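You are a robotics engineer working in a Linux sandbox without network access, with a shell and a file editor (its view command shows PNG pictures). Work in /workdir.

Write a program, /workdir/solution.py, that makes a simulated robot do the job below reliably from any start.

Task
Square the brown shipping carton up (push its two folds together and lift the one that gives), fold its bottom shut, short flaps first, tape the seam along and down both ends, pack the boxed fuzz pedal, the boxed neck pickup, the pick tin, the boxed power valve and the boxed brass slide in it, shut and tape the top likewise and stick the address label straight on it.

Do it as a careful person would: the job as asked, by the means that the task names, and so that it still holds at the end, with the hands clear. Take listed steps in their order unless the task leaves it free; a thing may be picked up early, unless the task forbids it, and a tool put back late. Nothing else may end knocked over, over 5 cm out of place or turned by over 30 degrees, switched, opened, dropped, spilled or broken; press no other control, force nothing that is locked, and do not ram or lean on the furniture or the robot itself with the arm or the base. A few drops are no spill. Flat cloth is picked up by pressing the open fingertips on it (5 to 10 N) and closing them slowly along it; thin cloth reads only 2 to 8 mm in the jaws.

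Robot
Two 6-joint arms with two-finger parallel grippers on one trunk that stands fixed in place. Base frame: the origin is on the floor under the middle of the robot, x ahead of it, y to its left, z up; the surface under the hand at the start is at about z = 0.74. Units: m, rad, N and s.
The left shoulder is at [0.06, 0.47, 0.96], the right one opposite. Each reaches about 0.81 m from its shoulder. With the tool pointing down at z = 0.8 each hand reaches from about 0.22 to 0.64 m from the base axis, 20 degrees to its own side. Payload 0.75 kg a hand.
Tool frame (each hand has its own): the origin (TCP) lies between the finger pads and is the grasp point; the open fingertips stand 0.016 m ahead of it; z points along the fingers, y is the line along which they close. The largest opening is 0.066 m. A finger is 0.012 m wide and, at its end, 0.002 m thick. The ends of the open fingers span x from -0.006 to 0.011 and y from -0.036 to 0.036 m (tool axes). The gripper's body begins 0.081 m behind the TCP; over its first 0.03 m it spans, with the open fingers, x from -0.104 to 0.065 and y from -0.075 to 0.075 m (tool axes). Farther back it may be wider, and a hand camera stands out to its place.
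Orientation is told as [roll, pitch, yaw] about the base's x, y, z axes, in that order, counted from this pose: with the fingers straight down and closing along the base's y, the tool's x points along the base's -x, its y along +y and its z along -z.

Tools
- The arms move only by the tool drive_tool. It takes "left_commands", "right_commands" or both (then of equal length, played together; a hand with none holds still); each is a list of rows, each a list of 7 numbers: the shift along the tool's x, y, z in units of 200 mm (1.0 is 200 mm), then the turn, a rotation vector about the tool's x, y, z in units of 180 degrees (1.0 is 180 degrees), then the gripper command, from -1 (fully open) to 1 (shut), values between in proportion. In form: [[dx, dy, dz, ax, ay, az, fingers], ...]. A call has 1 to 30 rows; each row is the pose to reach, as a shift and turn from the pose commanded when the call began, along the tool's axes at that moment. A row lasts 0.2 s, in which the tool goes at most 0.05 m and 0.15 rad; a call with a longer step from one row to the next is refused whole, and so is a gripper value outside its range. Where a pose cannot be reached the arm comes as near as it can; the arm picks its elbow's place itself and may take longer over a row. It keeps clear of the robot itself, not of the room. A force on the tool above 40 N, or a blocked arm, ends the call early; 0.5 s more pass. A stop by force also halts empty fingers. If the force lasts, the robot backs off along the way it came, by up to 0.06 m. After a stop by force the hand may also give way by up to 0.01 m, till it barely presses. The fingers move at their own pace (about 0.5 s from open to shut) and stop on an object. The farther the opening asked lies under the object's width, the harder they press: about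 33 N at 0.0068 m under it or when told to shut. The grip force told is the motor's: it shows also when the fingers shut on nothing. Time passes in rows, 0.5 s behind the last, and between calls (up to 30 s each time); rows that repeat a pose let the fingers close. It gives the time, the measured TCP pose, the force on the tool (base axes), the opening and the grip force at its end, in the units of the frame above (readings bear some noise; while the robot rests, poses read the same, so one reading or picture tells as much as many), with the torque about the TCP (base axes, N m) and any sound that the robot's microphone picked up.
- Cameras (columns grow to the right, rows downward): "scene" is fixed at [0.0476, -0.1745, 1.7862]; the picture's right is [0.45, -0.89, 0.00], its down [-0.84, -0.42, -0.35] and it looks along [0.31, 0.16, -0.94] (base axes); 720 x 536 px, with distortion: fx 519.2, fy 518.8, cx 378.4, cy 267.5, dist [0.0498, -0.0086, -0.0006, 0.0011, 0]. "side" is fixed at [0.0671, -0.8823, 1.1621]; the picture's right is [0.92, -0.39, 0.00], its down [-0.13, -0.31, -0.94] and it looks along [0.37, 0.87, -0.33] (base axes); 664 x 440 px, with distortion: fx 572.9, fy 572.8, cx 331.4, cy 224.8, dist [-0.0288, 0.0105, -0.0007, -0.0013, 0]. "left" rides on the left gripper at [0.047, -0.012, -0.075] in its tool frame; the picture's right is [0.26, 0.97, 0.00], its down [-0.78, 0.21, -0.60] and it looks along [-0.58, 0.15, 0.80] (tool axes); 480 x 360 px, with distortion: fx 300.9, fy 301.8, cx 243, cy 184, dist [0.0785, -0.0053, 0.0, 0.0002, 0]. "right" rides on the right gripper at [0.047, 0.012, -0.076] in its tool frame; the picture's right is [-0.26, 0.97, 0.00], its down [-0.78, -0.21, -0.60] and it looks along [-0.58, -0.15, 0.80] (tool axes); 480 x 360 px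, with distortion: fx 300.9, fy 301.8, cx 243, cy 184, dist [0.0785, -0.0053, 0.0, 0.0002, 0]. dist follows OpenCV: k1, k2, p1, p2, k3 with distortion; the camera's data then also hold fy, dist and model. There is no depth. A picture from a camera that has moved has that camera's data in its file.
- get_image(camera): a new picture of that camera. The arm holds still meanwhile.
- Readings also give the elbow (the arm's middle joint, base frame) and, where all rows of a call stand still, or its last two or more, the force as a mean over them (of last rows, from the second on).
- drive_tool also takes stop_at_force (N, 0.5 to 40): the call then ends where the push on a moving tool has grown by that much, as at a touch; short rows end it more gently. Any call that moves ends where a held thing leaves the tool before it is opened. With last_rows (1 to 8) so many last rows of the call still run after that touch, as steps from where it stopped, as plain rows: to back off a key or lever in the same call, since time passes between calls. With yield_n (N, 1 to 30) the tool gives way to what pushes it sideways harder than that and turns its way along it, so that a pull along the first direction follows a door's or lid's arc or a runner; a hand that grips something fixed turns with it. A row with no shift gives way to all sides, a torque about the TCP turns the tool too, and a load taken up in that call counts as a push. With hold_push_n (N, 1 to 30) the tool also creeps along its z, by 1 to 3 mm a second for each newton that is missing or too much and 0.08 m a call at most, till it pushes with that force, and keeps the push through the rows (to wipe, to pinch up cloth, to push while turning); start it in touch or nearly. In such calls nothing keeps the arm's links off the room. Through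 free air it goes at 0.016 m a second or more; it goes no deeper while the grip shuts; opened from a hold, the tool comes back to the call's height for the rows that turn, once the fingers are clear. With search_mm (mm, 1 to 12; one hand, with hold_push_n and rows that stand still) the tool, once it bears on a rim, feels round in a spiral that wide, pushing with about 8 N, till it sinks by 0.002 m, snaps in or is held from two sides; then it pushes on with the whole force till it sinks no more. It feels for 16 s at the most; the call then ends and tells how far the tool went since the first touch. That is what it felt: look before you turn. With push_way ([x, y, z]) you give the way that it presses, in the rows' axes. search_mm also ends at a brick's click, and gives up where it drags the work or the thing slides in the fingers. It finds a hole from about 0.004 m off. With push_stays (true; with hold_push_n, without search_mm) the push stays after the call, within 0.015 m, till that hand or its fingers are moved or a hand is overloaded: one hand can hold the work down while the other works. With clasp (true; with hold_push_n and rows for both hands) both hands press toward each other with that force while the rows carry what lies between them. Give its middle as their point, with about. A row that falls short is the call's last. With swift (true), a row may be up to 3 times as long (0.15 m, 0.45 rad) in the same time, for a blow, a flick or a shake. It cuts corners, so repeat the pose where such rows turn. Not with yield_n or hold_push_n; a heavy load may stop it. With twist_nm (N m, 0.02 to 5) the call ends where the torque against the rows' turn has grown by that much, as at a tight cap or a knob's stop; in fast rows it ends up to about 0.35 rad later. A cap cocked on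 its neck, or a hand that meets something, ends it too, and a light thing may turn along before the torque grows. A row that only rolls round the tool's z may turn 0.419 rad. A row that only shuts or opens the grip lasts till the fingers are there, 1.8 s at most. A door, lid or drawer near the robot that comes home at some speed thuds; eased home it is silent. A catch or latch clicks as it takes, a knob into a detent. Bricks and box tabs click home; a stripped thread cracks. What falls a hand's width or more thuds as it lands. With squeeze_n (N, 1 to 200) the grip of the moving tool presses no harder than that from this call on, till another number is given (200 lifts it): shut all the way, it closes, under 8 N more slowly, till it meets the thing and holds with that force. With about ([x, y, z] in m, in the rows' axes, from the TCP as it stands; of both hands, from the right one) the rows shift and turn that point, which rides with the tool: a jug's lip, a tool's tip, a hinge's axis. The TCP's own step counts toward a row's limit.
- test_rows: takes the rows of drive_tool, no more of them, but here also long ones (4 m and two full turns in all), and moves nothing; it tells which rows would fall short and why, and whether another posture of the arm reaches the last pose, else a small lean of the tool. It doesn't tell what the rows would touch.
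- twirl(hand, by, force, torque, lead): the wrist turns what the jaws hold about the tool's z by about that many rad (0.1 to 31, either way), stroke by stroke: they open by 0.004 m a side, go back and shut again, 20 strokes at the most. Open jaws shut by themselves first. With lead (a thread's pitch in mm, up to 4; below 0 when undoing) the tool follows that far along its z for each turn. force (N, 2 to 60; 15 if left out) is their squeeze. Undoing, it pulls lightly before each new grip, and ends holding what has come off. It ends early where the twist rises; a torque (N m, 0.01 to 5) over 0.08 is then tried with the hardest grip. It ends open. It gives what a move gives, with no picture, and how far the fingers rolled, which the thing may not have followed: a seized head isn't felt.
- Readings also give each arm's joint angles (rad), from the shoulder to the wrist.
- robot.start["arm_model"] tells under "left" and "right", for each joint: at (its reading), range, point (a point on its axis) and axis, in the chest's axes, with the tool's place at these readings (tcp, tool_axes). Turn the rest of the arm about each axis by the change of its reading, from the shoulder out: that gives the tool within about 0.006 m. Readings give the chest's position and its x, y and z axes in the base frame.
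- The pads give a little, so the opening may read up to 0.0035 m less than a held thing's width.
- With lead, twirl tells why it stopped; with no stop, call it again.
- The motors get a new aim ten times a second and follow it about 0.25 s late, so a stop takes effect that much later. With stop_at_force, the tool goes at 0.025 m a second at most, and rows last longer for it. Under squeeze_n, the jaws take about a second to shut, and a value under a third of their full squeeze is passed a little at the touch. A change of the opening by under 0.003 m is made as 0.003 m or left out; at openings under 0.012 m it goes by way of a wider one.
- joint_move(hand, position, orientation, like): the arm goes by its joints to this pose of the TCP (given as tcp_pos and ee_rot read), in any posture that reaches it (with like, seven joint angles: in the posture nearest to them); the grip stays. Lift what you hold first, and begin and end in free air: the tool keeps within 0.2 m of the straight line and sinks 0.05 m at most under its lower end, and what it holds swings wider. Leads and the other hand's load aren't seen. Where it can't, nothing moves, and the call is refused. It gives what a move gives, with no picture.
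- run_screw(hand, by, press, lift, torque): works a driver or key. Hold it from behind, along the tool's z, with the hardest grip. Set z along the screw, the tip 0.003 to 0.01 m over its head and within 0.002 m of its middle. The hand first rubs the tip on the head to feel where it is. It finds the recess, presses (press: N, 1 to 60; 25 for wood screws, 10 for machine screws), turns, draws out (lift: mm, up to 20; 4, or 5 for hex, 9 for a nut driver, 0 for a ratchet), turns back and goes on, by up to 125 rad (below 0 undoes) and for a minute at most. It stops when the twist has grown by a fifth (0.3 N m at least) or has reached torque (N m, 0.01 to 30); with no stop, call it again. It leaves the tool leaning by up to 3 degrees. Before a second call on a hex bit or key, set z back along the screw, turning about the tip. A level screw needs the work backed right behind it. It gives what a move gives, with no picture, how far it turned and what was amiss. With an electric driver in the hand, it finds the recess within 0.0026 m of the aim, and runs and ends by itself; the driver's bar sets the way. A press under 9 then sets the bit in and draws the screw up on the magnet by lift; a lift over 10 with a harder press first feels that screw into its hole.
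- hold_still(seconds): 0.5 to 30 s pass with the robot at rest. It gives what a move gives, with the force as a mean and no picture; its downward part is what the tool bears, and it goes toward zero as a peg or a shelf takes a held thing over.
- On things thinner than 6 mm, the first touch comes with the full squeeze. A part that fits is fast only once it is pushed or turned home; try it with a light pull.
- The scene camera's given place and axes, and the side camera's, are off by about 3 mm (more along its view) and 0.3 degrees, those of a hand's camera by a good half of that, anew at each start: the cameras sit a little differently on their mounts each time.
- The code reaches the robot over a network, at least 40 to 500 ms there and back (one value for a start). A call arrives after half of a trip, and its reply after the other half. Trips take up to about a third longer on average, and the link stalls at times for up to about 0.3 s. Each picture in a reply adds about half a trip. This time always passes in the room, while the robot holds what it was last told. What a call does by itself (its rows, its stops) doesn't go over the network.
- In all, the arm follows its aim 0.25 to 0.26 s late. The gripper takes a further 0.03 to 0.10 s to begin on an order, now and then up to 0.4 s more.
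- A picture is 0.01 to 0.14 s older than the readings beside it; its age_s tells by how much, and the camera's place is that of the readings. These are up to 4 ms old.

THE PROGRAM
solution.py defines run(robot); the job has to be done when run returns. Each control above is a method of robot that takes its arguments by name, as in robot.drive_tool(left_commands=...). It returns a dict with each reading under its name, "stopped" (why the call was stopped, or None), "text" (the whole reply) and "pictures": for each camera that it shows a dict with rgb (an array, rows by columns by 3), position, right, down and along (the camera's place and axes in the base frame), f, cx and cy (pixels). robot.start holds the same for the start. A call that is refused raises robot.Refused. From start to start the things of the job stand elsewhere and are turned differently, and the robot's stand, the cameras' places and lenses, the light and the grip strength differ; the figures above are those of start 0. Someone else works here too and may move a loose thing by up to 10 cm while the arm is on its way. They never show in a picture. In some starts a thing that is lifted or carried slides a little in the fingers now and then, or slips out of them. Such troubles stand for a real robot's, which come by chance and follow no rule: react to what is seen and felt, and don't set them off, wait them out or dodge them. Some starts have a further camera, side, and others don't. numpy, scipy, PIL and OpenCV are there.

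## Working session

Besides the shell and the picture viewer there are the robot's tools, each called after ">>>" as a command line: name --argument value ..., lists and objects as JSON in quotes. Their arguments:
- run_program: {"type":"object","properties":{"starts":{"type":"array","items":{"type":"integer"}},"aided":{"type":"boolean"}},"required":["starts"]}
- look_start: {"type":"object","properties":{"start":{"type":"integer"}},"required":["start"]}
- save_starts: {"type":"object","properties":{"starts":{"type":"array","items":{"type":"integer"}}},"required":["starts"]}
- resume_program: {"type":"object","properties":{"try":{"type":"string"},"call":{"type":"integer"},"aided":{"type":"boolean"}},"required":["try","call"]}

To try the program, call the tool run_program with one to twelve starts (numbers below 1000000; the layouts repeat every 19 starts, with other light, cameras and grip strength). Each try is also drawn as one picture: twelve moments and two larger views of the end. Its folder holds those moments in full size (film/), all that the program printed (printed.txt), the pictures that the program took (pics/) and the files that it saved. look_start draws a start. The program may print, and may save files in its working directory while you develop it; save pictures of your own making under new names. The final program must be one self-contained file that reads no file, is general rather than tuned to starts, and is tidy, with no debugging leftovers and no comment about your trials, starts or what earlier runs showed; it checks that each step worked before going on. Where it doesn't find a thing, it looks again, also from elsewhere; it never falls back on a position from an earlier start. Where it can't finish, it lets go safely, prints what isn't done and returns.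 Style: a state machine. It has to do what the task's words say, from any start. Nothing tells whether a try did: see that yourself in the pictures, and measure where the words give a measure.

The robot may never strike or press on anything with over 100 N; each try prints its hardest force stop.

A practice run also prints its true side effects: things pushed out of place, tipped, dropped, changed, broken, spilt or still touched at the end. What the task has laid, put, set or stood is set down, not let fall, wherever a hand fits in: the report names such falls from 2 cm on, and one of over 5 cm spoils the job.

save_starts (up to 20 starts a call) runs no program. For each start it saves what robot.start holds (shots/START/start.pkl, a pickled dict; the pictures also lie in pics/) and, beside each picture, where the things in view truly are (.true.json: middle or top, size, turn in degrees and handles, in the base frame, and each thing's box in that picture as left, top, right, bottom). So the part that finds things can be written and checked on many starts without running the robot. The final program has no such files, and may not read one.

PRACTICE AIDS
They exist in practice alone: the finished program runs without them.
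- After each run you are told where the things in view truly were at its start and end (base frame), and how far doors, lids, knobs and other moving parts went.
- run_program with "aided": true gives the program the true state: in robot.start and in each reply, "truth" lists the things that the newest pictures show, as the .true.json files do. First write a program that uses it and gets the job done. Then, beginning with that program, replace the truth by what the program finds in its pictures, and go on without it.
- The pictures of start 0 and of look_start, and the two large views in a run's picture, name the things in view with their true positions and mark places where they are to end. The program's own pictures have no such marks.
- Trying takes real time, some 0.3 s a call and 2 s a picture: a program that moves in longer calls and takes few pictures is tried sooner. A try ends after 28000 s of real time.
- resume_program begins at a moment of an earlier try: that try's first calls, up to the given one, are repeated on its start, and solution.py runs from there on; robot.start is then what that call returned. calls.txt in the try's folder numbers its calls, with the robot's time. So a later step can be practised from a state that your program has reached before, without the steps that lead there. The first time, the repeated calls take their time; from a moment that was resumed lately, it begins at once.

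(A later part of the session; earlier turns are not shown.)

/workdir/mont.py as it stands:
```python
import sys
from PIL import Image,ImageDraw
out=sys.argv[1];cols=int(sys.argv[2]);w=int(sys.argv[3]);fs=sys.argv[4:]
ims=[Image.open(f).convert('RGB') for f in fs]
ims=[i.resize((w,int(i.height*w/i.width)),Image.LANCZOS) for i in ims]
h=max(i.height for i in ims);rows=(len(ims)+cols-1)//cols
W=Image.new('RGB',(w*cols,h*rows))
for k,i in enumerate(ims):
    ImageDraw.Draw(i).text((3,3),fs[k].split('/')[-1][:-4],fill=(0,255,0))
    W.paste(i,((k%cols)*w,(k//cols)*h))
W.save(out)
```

View /workdir/v/a.png

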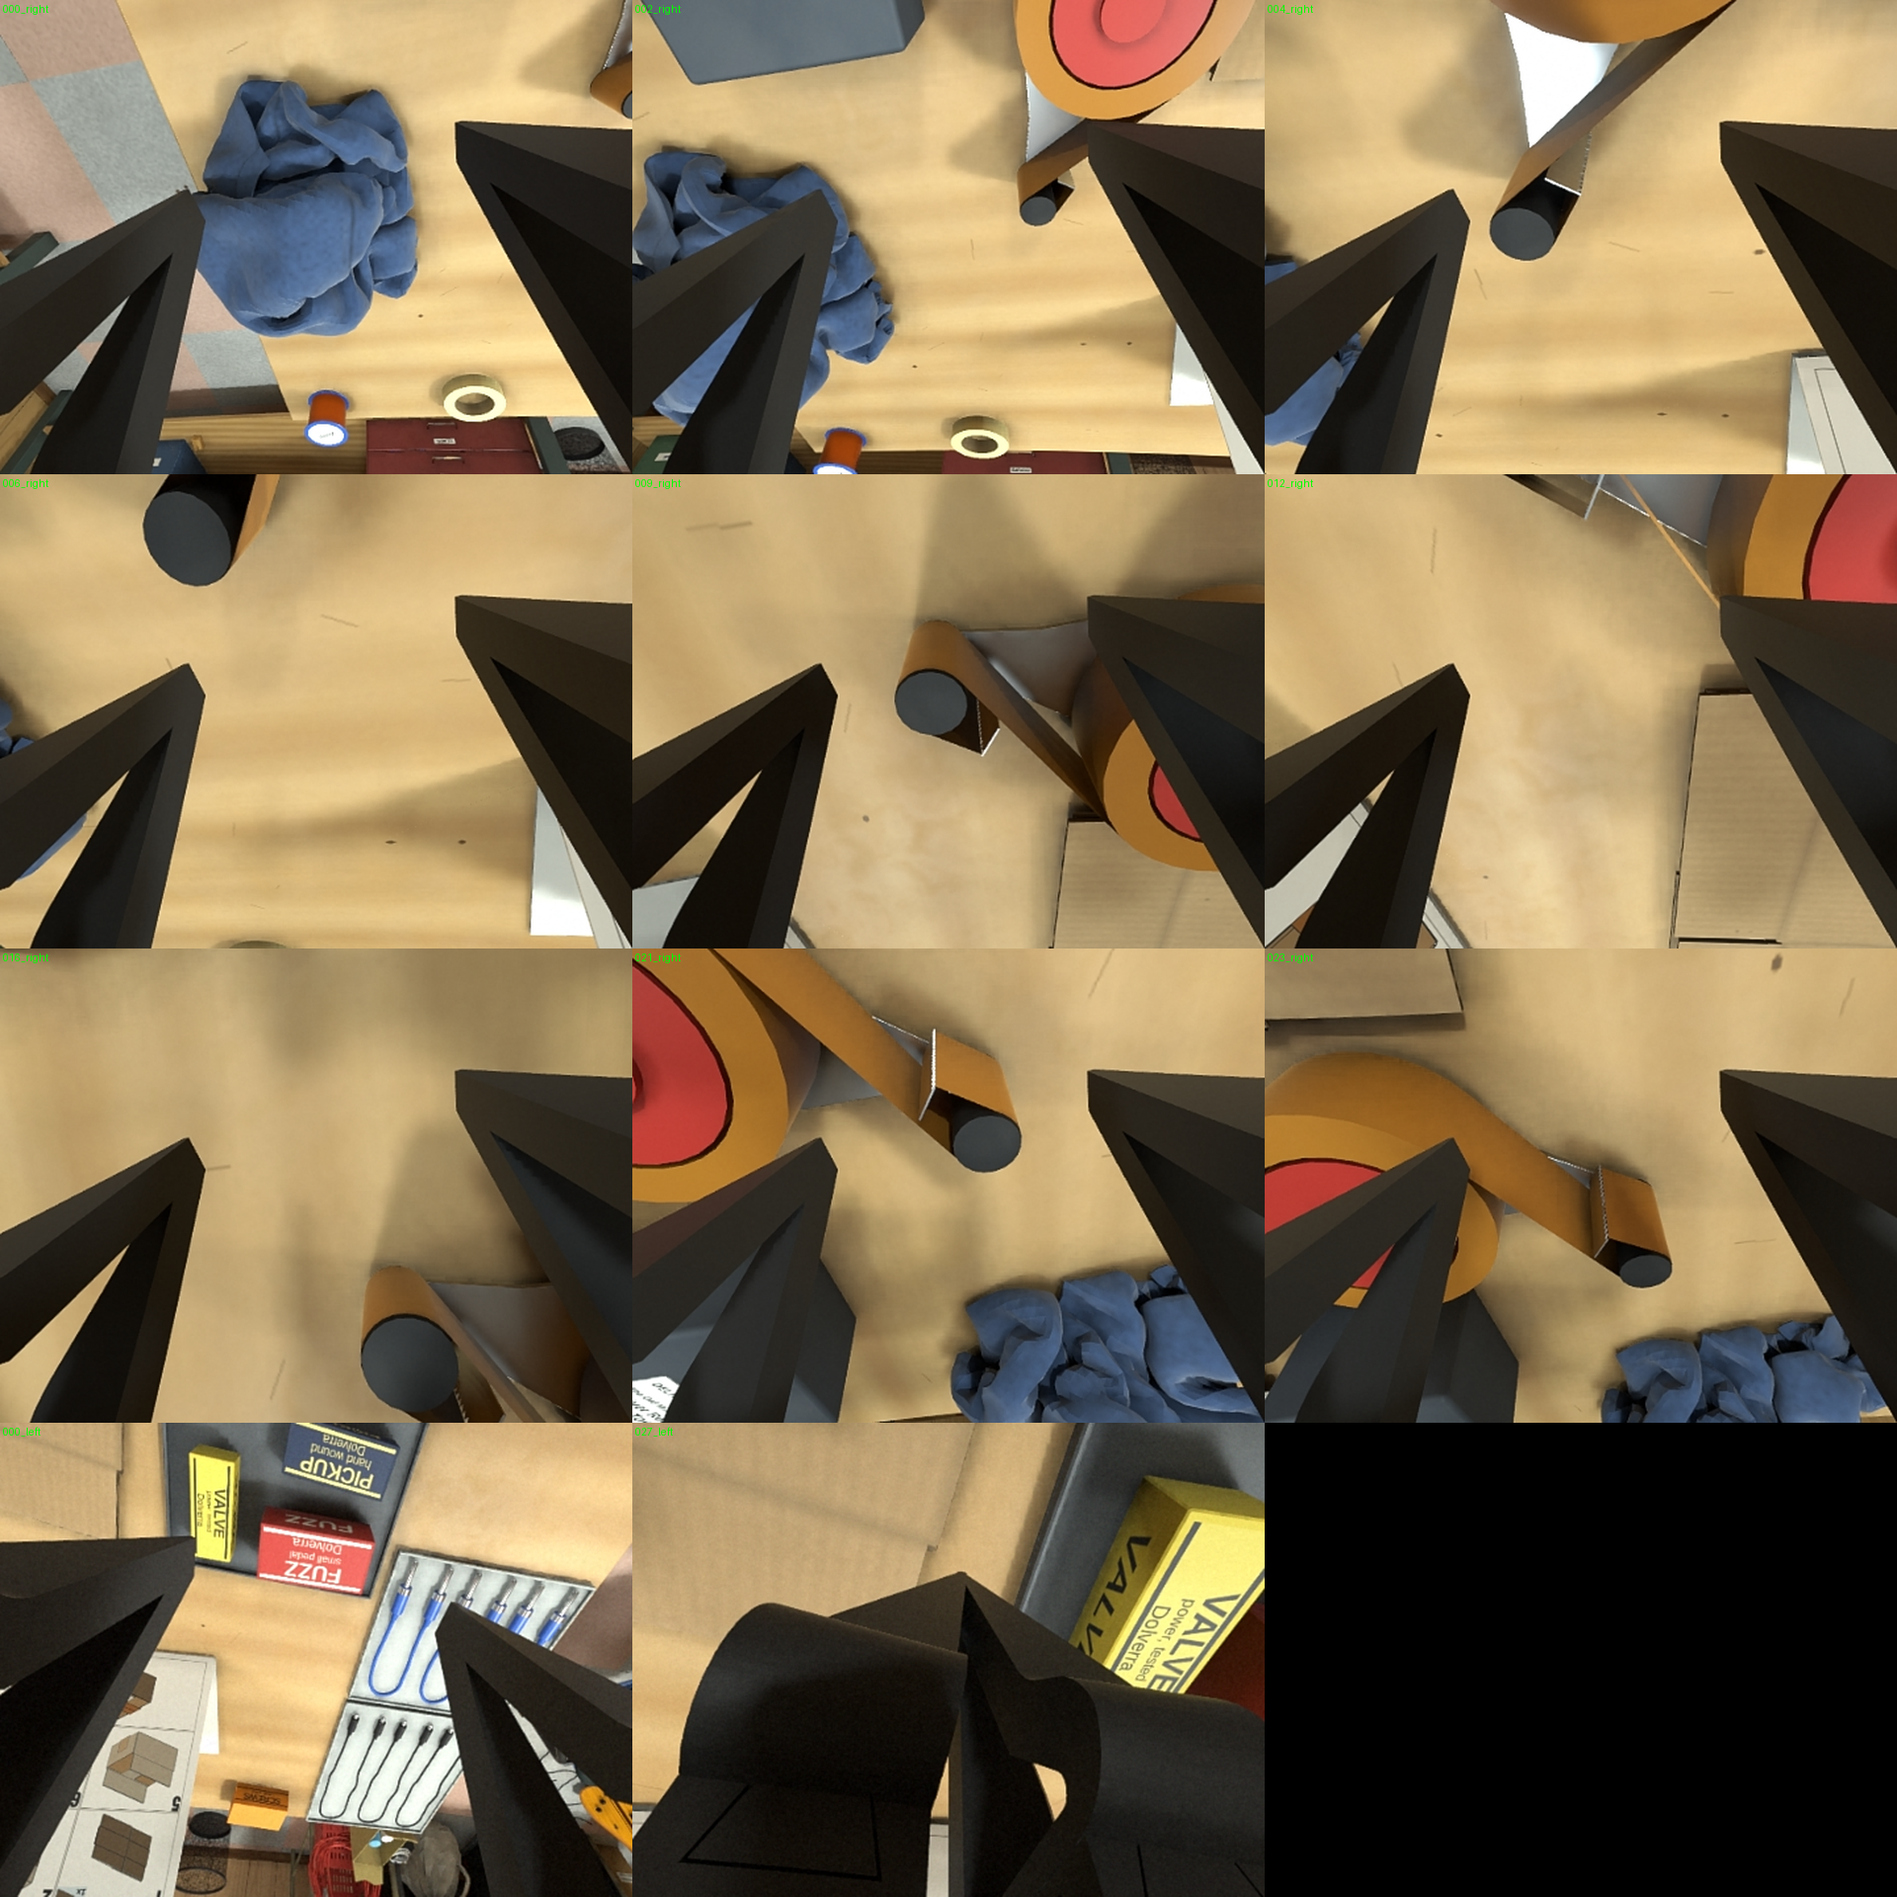

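View /workdir/v/b.png

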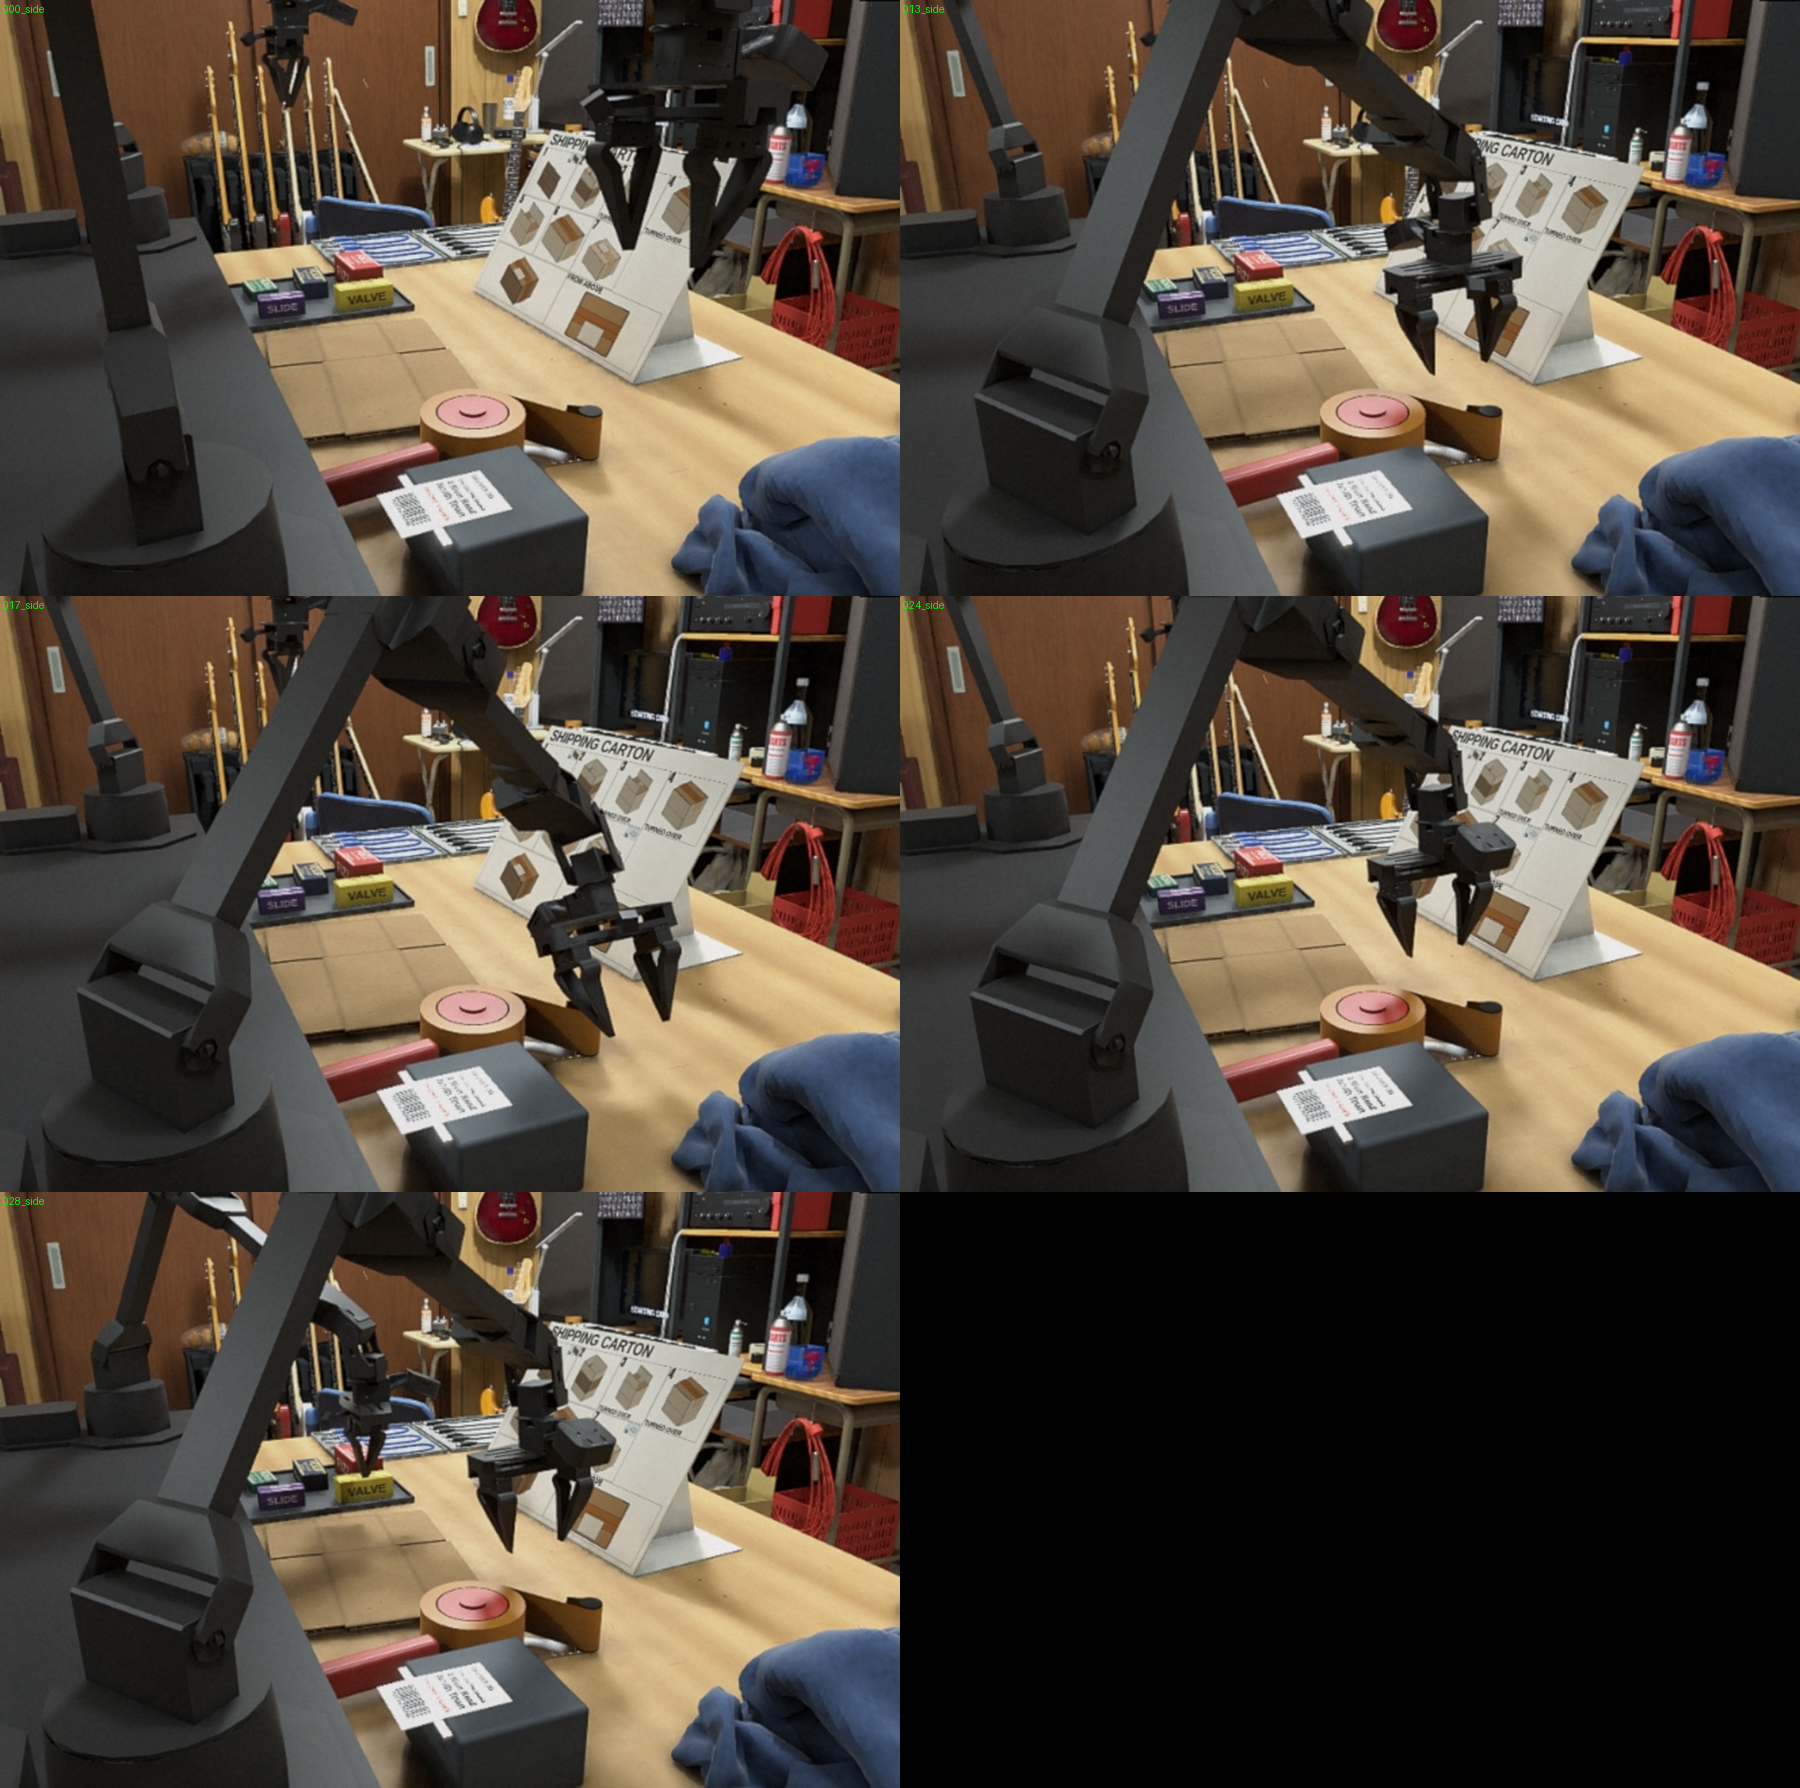

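```bash
cd /workdir
cat > tools.py <<'E'
import numpy as np,json,cv2,pickle
from PIL import Image
def load(f):
    f=f[:-4] if f.endswith('.png') else f
    p=json.load(open(f+'.json')); p={k:(np.array(v) if isinstance(v,list) else v) for k,v in p.items()}
    p['rgb']=np.array(Image.open(f+'.png').convert('RGB')); return p
def proj(p,X):
    X=np.asarray(X,float)-p['position']; z=X@p['along']; x=X@p['right']/z; y=X@p['down']/z
    k1,k2,p1,p2,k3=p['dist']; r=x*x+y*y; d=1+k1*r+k2*r*r
    return np.stack([p['f']*(x*d+2*p1*x*y+p2*(r+2*x*x))+p['cx'],p['fy']*(y*d+p1*(r+2*y*y)+2*p2*x*y)+p['cy']],-1)
def ray(p,uv):
    K=np.array([[p['f'],0,p['cx']],[0,p['fy'],p['cy']],[0,0,1]])
    n=cv2.undistortPoints(np.asarray(uv,float).reshape(-1,1,2),K,np.array(p['dist'],float)).reshape(-1,2)
    return n[:,:1]*p['right']+n[:,1:]*p['down']+p['along']
def back(p,uv,z):
    d=ray(p,uv); return p['position']+d*((z-p['position'][2])/d[:,2:])
def ortho(p,z,x0,x1,y0,y1,res,grid=.05,org=(0,0),yaw=0):
    xs=np.arange(x1,x0,-res); ys=np.arange(y1,y0,-res)
    X,Y=np.meshgrid(xs,ys,indexing='ij'); c,s=np.cos(yaw),np.sin(yaw)
    uv=proj(p,np.stack([org[0]+c*X-s*Y,org[1]+s*X+c*Y,0*X+z],-1)).astype(np.float32)
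    im=cv2.remap(p['rgb'],uv[...,0],uv[...,1],cv2.INTER_CUBIC)
    if grid:
        o=im.copy()
        for x in np.arange(np.ceil(x0/grid),x1/grid)*grid:
            r=int(round((x1-x)/res)); cv2.line(o,(0,r),(im.shape[1],r),(0,255,255),1); cv2.putText(im,'%.2f'%x,(0,r-2),0,.4,(0,255,0),1);cv2.putText(o,'%.2f'%x,(0,r-2),0,.4,(0,255,0),1)
        for y in np.arange(np.ceil(y0/grid),y1/grid)*grid:
            r=int(round((y1-y)/res)); cv2.line(o,(r,0),(r,im.shape[0]),(0,255,255),1); cv2.putText(im,'%.2f'%y,(r+2,12),0,.4,(0,255,0),1);cv2.putText(o,'%.2f'%y,(r+2,12),0,.4,(0,255,0),1)
        im=cv2.addWeighted(im,.7,o,.3,0)
    return im
def save(im,f='v/a.png'): Image.fromarray(im).save(f)
E
python3 - <<'E'
from tools import *
p=load('shots/1/pics/000_scene')
save(ortho(p,.74,.1,.8,-.65,.55,.001))
ims=[]
for s,o,yw,z in((0,(.328,-.246),6,.796),(8,(.43,-.147),6,.796),(17,(.44,-.155),5,.796)):
    ims.append(ortho(load(f'shots/{s}/pics/000_scene'),z,-.17,.17,-.08,.08,.0004,.02,o,np.radians(yw)))
save(np.hstack(ims),'v/b.png')
E
```

```text
(no output)
```

View /workdir/v/a.png

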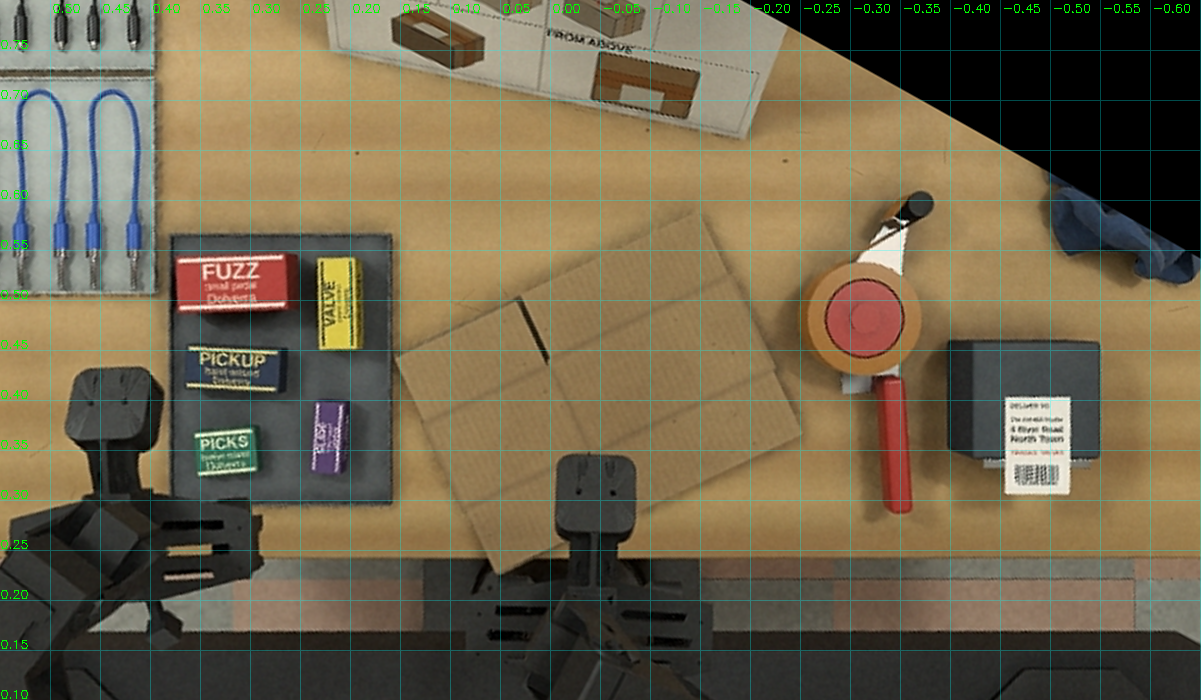

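View /workdir/v/b.png

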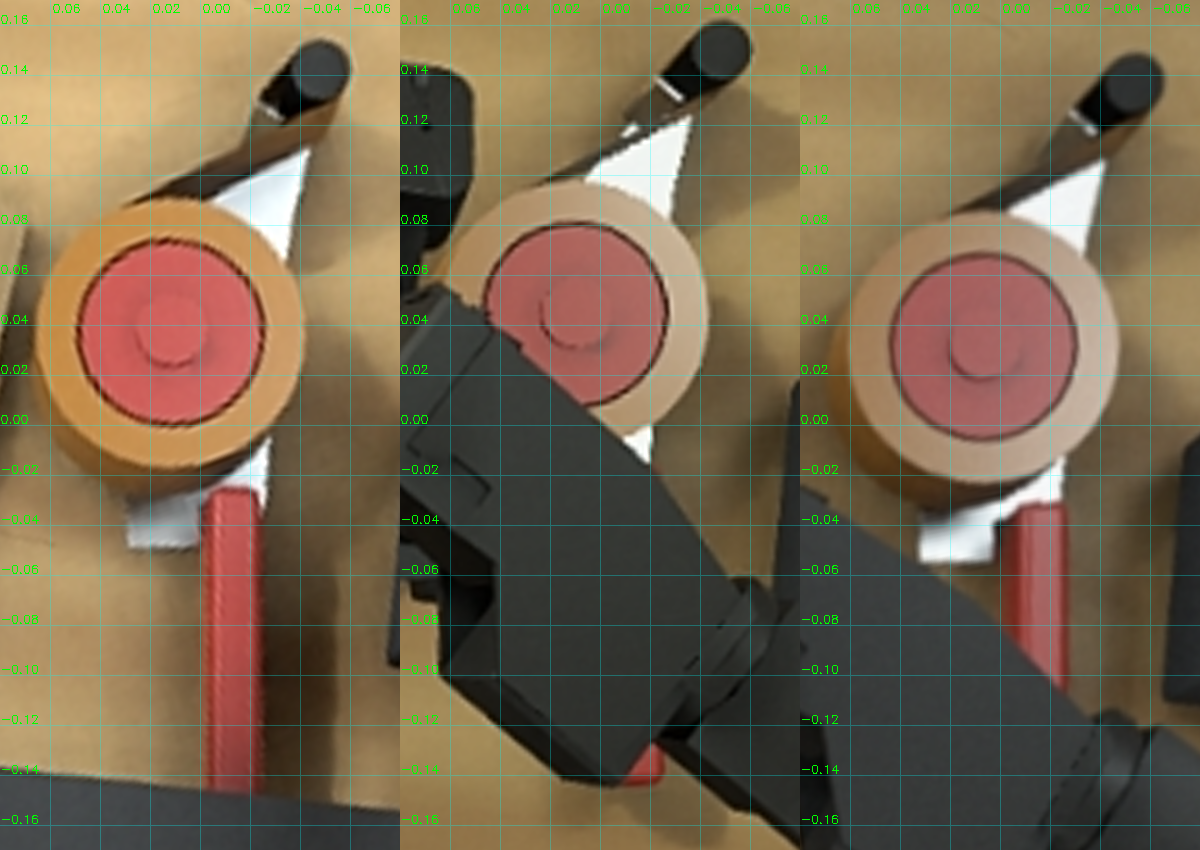

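```bash
cd /workdir
cat > kin.py <<'E'
import numpy as np
from scipy.spatial.transform import Rotation as Rot
R0=np.diag([-1.,1,-1])
def rpy(r,p,y): return Rot.from_euler('xyz',[r,p,y]).as_matrix()@R0
def rot(v): return Rot.from_rotvec(v).as_matrix()
def rotvec(R): return Rot.from_matrix(R).as_rotvec()
class Model:
    def __init__(s,start,h):
        m=start['arm_model'][h]; k=[0,1,3,4,5,6]; c=np.array(start['chest position'])
        s.at=np.array(m['at'])[k]; s.rng=np.array(m['range'])[k]; s.pt=np.array(m['point'])[k]+c
        s.ax=np.array(m['axis'])[k]; s.ax/=np.linalg.norm(s.ax,axis=1)[:,None]
        s.tcp=np.array(m['tcp'])+c; s.R=Rot.from_matrix(np.array(m['tool_axes']).T).as_matrix()
    def fk(s,q):
        R=np.eye(3);t=np.zeros(3);P=[];A=[]
        for i in range(6):
            p=R@s.pt[i]+t;a=R@s.ax[i];P.append(p);A.append(a)
            Q=rot(a*(q[i]-s.at[i]));R=Q@R;t=Q@(t-p)+p
        x=R@s.tcp+t;P=np.array(P);A=np.array(A)
        return x,R@s.R,np.vstack([np.cross(A,x-P).T,A.T]),P
    def ik(s,p,R,q,n=40):
        q=np.array(q,float)
        for _ in range(n):
            x,Q,J,_=s.fk(q);e=np.r_[p-x,rotvec(R@Q.T)*.2];J=J*np.array([1,1,1,.2,.2,.2])[:,None]
            if np.linalg.norm(e)<1e-5:break
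            d=np.linalg.solve(J.T@J+1e-5*np.eye(6),J.T@e);q=np.clip(q+d*min(1,.3/np.abs(d).max()),s.rng[:,0],s.rng[:,1])
        return q,np.linalg.norm(e)
E
cat kin.py > solution.py; cat >> solution.py <<'E'
import pickle
def run(robot):
    s=robot.start
    cmd={h:[np.array(s[h+'_tcp_pos']),rpy(*s[h+'_ee_rot'])] for h in('left','right')}
    log=[]
    def go(T,g=-1):
        n=1;D={}
        for h,(p,R) in T.items():
            p=np.array(p);p0,Rr=cmd[h]
            d=Rr.T@(p-p0); w=rotvec(Rr.T@R);D[h]=d,w
            n=max(n,int(max(np.linalg.norm(d)/.04,np.linalg.norm(w)/.13))+1); cmd[h]=[p,R]
        r=robot.drive_tool(**{h+'_commands':[[float(x) for x in [*(d*k/n/.2),*(w*k/n/np.pi),g]] for k in range(1,n+1)] for h,(d,w) in D.items()})
        log.append((dict(cmd),r))
        if r['stopped']: print(r['stopped'])
        return r
    rng=np.random.default_rng(1)
    T={o['name']:o for o in s['truth']} if isinstance(s['truth'],list) else {o['name']:o for o in s['truth']['things']}
    c=np.array(T['boxed neck pickup']['centre'])+[0,-.04,0]
    go({'left':([.35,.47,1.05],rpy(0,0,0)),'right':([.35,-.47,1.05],rpy(0,0,0))})
    robot.get_image(camera='scene')
    for i in range(14):
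        t={}
        for h,cc in(('left',c),('right',c+[.02,-.63,0])):
            R=rpy(rng.uniform(-.5,.5),rng.uniform(-.3,.5),rng.uniform(-1.2,1.2))
            al=R@[-.58,0,.8]; cam=cc-al*.3; p=cam-R@[.047,0,-.075]
            if p[2]<.88: p[2]=.88
            t[h]=(p,R)
        go(t); robot.get_image(camera='left'); robot.get_image(camera='right')
        if i%4==0: robot.get_image(camera='scene')
    pickle.dump(log,open('log.pkl','wb'))
E
```

```text
(no output)
```

>>> run_program --starts '[1,8]' --aided true

```text
start 1: the program ran to its end; ended at 43 s after 48 calls; force stops 0; side effects: none; picture: runs/003_start1/film.png
truly, at the start (base frame, m): brown shipping carton middle [0.375, 0.021, 0.742], turned -65.0 degrees; boxed fuzz pedal middle [0.515, 0.307, 0.768], turned -88.0 degrees; brown shipping carton inside top [0.335, 0.002, 0.813], turned -65.0 degrees; boxed neck pickup middle [0.432, 0.312, 0.759], turned -93.0 degrees; pick tin middle [0.35, 0.322, 0.754], turned -85.0 degrees; boxed power valve middle [0.495, 0.209, 0.762], turned 1.0 degrees; boxed brass slide middle [0.365, 0.22, 0.759], turned -4.0 degrees; address label middle [0.362, -0.45, 0.815], turned -90.0 degrees; brown shipping carton left bottom flap middle [0.288, 0.013, 0.748], turned to 0.0 degrees (shut 90.0, open 0.0); brown shipping carton front bottom flap middle [0.297, -0.016, 0.742], turned to 0.0 degrees (shut 90.0, open 0.0); order tray middle [0.43, 0.272, 0.746], turned -90.0 degrees; brown shipping carton left wall middle [0.363, 0.048, 0.748], turned to 2.0 degrees (shut 90.0, open 0.0); brown shipping carton back bottom flap middle [0.357, -0.142, 0.751], turned to 0.0 degrees (shut 90.0, open 0.0); brown shipping carton back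 wall middle [0.435, -0.106, 0.751], turned to 178.0 degrees (shut 90.0, open 0.0); brown shipping carton left top flap middle [0.437, 0.083, 0.748], turned to 0.0 degrees (shut 90.0, open 0.0); brown shipping carton front top flap middle [0.454, 0.058, 0.742], turned to 0.0 degrees (shut 90.0, open 0.0)
truly, at the end (base frame, m): brown shipping carton middle [0.375, 0.021, 0.742], turned -65.0 degrees; boxed fuzz pedal middle [0.515, 0.307, 0.768], turned -88.0 degrees; brown shipping carton inside top [0.335, 0.002, 0.813], turned -65.0 degrees; boxed neck pickup middle [0.432, 0.312, 0.759], turned -93.0 degrees; pick tin middle [0.35, 0.322, 0.754], turned -85.0 degrees; boxed power valve middle [0.495, 0.209, 0.762], turned 1.0 degrees; boxed brass slide middle [0.365, 0.22, 0.759], turned -4.0 degrees; address label middle [0.362, -0.45, 0.815], turned -90.0 degrees; red tape gun middle [0.445, -0.307, 0.769], turned 4.0 degrees; order tray middle [0.43, 0.272, 0.746], turned -90.0 degrees; brown shipping carton right bottom flap middle [0.373, -0.168, 0.744], turned to -0.0 degrees (shut 90.0, open 0.0); label feeder middle [0.4, -0.45, 0.777], turned -90.0 degrees; brown shipping carton left top flap middle [0.437, 0.083, 0.748], turned to 0.0 degrees (shut 90.0, open 0.0); brown shipping carton back bottom flap middle [0.357, -0.142, 0.751], turned to 0.0 degrees (shut 90.0, open 0.0); brown shipping carton right wall middle [0.448, -0.133, 0.744], turned to 2.0 degrees (shut 90.0, open 0.0); brown shipping carton left wall middle [0.363, 0.048, 0.748], turned to 2.0 degrees (shut 90.0, open 0.0)
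truly, parts that move: brown shipping carton left bottom flap turns from 90 (shut) to 0 (open) degrees: 0 at the start, 0 to 0 on the way, 0 at the end; brown shipping carton front bottom flap turns from 90 (shut) to 0 (open) degrees: 0 at the start, 0 to 0 on the way, 0 at the end; brown shipping carton left wall turns from 90 (shut) to 0 (open) degrees: 2 at the start, 2 to 2 on the way, 2 at the end; brown shipping carton back bottom flap turns from 90 (shut) to 0 (open) degrees: 0 at the start, 0 to 0 on the way, 0 at the end; brown shipping carton back wall turns from 90 (shut) to 0 (open) degrees: 178 at the start, 178 to 178 on the way, 178 at the end; brown shipping carton left top flap turns from 90 (shut) to 0 (open) degrees: 0 at the start, 0 to 0 on the way, 0 at the end; brown shipping carton front top flap turns from 90 (shut) to 0 (open) degrees: 0 at the start, 0 to 0 on the way, 0 at the end; brown shipping carton right bottom flap turns from 90 (shut) to 0 (open) degrees: -0 at the start, -0 to -0 on the way, -0 at the end

start 8: the program ran to its end; ended at 36 s after 48 calls; force stops 0; side effects: none; picture: runs/003_start8/film.png
truly, at the start (base frame, m): brown shipping carton middle [0.403, 0.162, 0.742], turned -70.0 degrees; boxed fuzz pedal middle [0.515, 0.457, 0.768], turned -88.0 degrees; brown shipping carton inside top [0.361, 0.147, 0.813], turned -70.0 degrees; boxed neck pickup middle [0.432, 0.462, 0.759], turned -93.0 degrees; pick tin middle [0.35, 0.472, 0.754], turned -85.0 degrees; boxed power valve middle [0.495, 0.359, 0.762], turned 1.0 degrees; boxed brass slide middle [0.365, 0.37, 0.759], turned -4.0 degrees; address label middle [0.362, -0.3, 0.815], turned -90.0 degrees; brown shipping carton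 back bottom flap middle [0.368, 0.001, 0.751], turned to 0.0 degrees (shut 90.0, open 0.0); brown shipping carton back wall middle [0.45, 0.03, 0.751], turned to 178.0 degrees (shut 90.0, open 0.0); brown shipping carton front bottom flap middle [0.322, 0.133, 0.742], turned to 0.0 degrees (shut 90.0, open 0.0); red tape gun middle [0.43, -0.147, 0.769], turned 6.0 degrees; brown shipping carton left bottom flap middle [0.315, 0.163, 0.748], turned to 0.0 degrees (shut 90.0, open 0.0); brown shipping carton back top flap middle [0.531, 0.059, 0.751], turned to 0.0 degrees (shut 90.0, open 0.0); brown shipping carton left wall middle [0.393, 0.19, 0.748], turned to 2.0 degrees (shut 90.0, open 0.0); order tray middle [0.43, 0.422, 0.746], turned -90.0 degrees
truly, at the end (base frame, m): brown shipping carton middle [0.403, 0.162, 0.742], turned -70.0 degrees; boxed fuzz pedal middle [0.515, 0.457, 0.768], turned -88.0 degrees; brown shipping carton inside top [0.361, 0.147, 0.813], turned -70.0 degrees; boxed neck pickup middle [0.432, 0.462, 0.759], turned -93.0 degrees; pick tin middle [0.35, 0.472, 0.754], turned -85.0 degrees; boxed power valve middle [0.495, 0.359, 0.762], turned 1.0 degrees; boxed brass slide middle [0.365, 0.37, 0.759], turned -4.0 degrees; address label middle [0.362, -0.3, 0.815], turned -90.0 degrees; red tape gun middle [0.43, -0.147, 0.769], turned 6.0 degrees; order tray middle [0.43, 0.422, 0.746], turned -90.0 degrees; brown shipping carton right bottom flap middle [0.382, -0.026, 0.744], turned to -0.0 degrees (shut 90.0, open 0.0); brown shipping carton back bottom flap middle [0.368, 0.001, 0.751], turned to 0.0 degrees (shut 90.0, open 0.0); label feeder middle [0.4, -0.3, 0.777], turned -90.0 degrees; brown shipping carton left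 top flap middle [0.471, 0.218, 0.748], turned to 0.0 degrees (shut 90.0, open 0.0); brown shipping carton back wall middle [0.45, 0.03, 0.751], turned to 178.0 degrees (shut 90.0, open 0.0); brown shipping carton left wall middle [0.393, 0.19, 0.748], turned to 2.0 degrees (shut 90.0, open 0.0)
truly, parts that move: brown shipping carton back bottom flap turns from 90 (shut) to 0 (open) degrees: 0 at the start, 0 to 0 on the way, 0 at the end; brown shipping carton back wall turns from 90 (shut) to 0 (open) degrees: 178 at the start, 178 to 178 on the way, 178 at the end; brown shipping carton front bottom flap turns from 90 (shut) to 0 (open) degrees: 0 at the start, 0 to 0 on the way, 0 at the end; brown shipping carton left bottom flap turns from 90 (shut) to 0 (open) degrees: 0 at the start, 0 to 0 on the way, 0 at the end; brown shipping carton back top flap turns from 90 (shut) to 0 (open) degrees: 0 at the start, 0 to 0 on the way, 0 at the end; brown shipping carton left wall turns from 90 (shut) to 0 (open) degrees: 2 at the start, 2 to 2 on the way, 2 at the end; brown shipping carton left top flap turns from 90 (shut) to 0 (open) degrees: 0 at the start, 0 to 0 on the way, 0 at the end; brown shipping carton right bottom flap turns from 90 (shut) to 0 (open) degrees: -0 at the start, -0 to -0 on the way, -0 at the end
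```

```bash
cd /workdir; cat > an1.py <<'E'
from kin import *
from tools import *
np.set_printoptions(precision=3,suppress=True,linewidth=170)
for st in (1,8):
  s=pickle.load(open(f'shots/{st}/start.pkl','rb')); log=pickle.load(open(f'runs/003_start{st}/log.pkl','rb'))
  for h in('left','right'):
    M=Model(s,h);qp=M.at;E=[];T=[];D=[];FE=[]
    for cmd,r in log:
        q=np.array(r[h+'_joint angles'])[[0,1,3,4,5,6]]
        x,R,J,_=M.fk(q); FE.append(np.linalg.norm(x-r[h+'_tcp_pos']))
        qm,_=M.ik(np.array(r[h+'_tcp_pos']),rpy(*r[h+'_ee_rot']),q)
        qc,e=M.ik(*cmd[h],q)
        tau=J.T@np.r_[r[h+'_ft_force'],r[h+'_ft_torque']]
        if e<1e-3: E.append(qc-qm);T.append(tau);D.append(q-qp)
        qp=q
    E,T,D=map(np.array,(E,T,D))
    print(st,h,'fk err',np.max(FE),len(E))
    for j in range(6):
        a=np.polyfit(E[:,j],T[:,j],1); b=np.polyfit(np.sign(D[:,j]),E[:,j],1)
        print('  j',j,'K',a,'res',np.std(T[:,j]-np.polyval(a,E[:,j])).round(3),'fric mrad',b*1e3,'res',(1e3*np.std(E[:,j]-np.polyval(b,np.sign(D[:,j])))).round(1))
E
python3 an1.py; python3 mont.py v/a.png 4 400 $(ls runs/003_start1/pics/*left.png | sed -n 2,9p) $(ls runs/003_start1/pics/*right.png | sed -n 2,5p)
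```

```text
1 left fk err 0.0009830971746633314 15
  j 0 K [-31.078  -0.017] res 0.27 fric mrad [2.66  0.454] res 2.6
  j 1 K [20.625  0.152] res 0.135 fric mrad [ 5.694 -0.207] res 6.0
  j 2 K [-120.797    0.32 ] res 0.827 fric mrad [ 5.61  -1.045] res 6.7
  j 3 K [-6.276 -0.002] res 0.133 fric mrad [2.029 0.707] res 4.5
  j 4 K [87.247  0.292] res 0.689 fric mrad [ 2.23  -0.827] res 3.7
  j 5 K [-5.117  0.015] res 0.041 fric mrad [ 6.685 -0.682] res 5.1
1 right fk err 0.0008204881258376573 15
  j 0 K [-15.152   0.145] res 0.29 fric mrad [3.47  5.431] res 3.6
  j 1 K [0.926 0.031] res 0.304 fric mrad [4.395 0.92 ] res 6.5
  j 2 K [-138.465   -0.788] res 0.629 fric mrad [ 6.527 -7.634] res 5.4
  j 3 K [-9.333 -0.134] res 0.194 fric mrad [  1.612 -19.525] res 5.9
  j 4 K [28.15   0.087] res 0.69 fric mrad [3.801 2.641] res 6.2
  j 5 K [-3.072  0.029] res 0.049 fric mrad [ 2.498 13.839] res 6.6
8 left fk err 0.0006207387576878873 15
  j 0 K [-28.942   0.027] res 0.206 fric mrad [4.998 0.828] res 2.9
  j 1 K [16.801  0.012] res 0.186 fric mrad [4.7   0.237] res 5.1
  j 2 K [-127.911    0.166] res 0.494 fric mrad [ 6.718 -1.491] res 4.0
  j 3 K [ 4.666 -0.076] res 0.138 fric mrad [0.981 5.363] res 6.4
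  j 4 K [44.715  0.249] res 0.548 fric mrad [2.537 0.682] res 4.6
  j 5 K [-2.331 -0.009] res 0.034 fric mrad [ 5.507 -2.566] res 7.8
8 right fk err 0.0010113684327930773 15
  j 0 K [-16.554   0.082] res 0.286 fric mrad [1.3   3.398] res 3.7
  j 1 K [7.628 0.104] res 0.392 fric mrad [8.151 5.554] res 4.7
  j 2 K [-130.365   -1.3  ] res 0.784 fric mrad [  7.272 -10.819] res 5.5
  j 3 K [-12.747  -0.163] res 0.161 fric mrad [ -1.129 -13.948] res 7.6
  j 4 K [15.163 -0.195] res 0.919 fric mrad [1.738 7.481] res 6.7
  j 5 K [-2.013  0.027] res 0.052 fric mrad [-1.995 10.503] res 11.0
```

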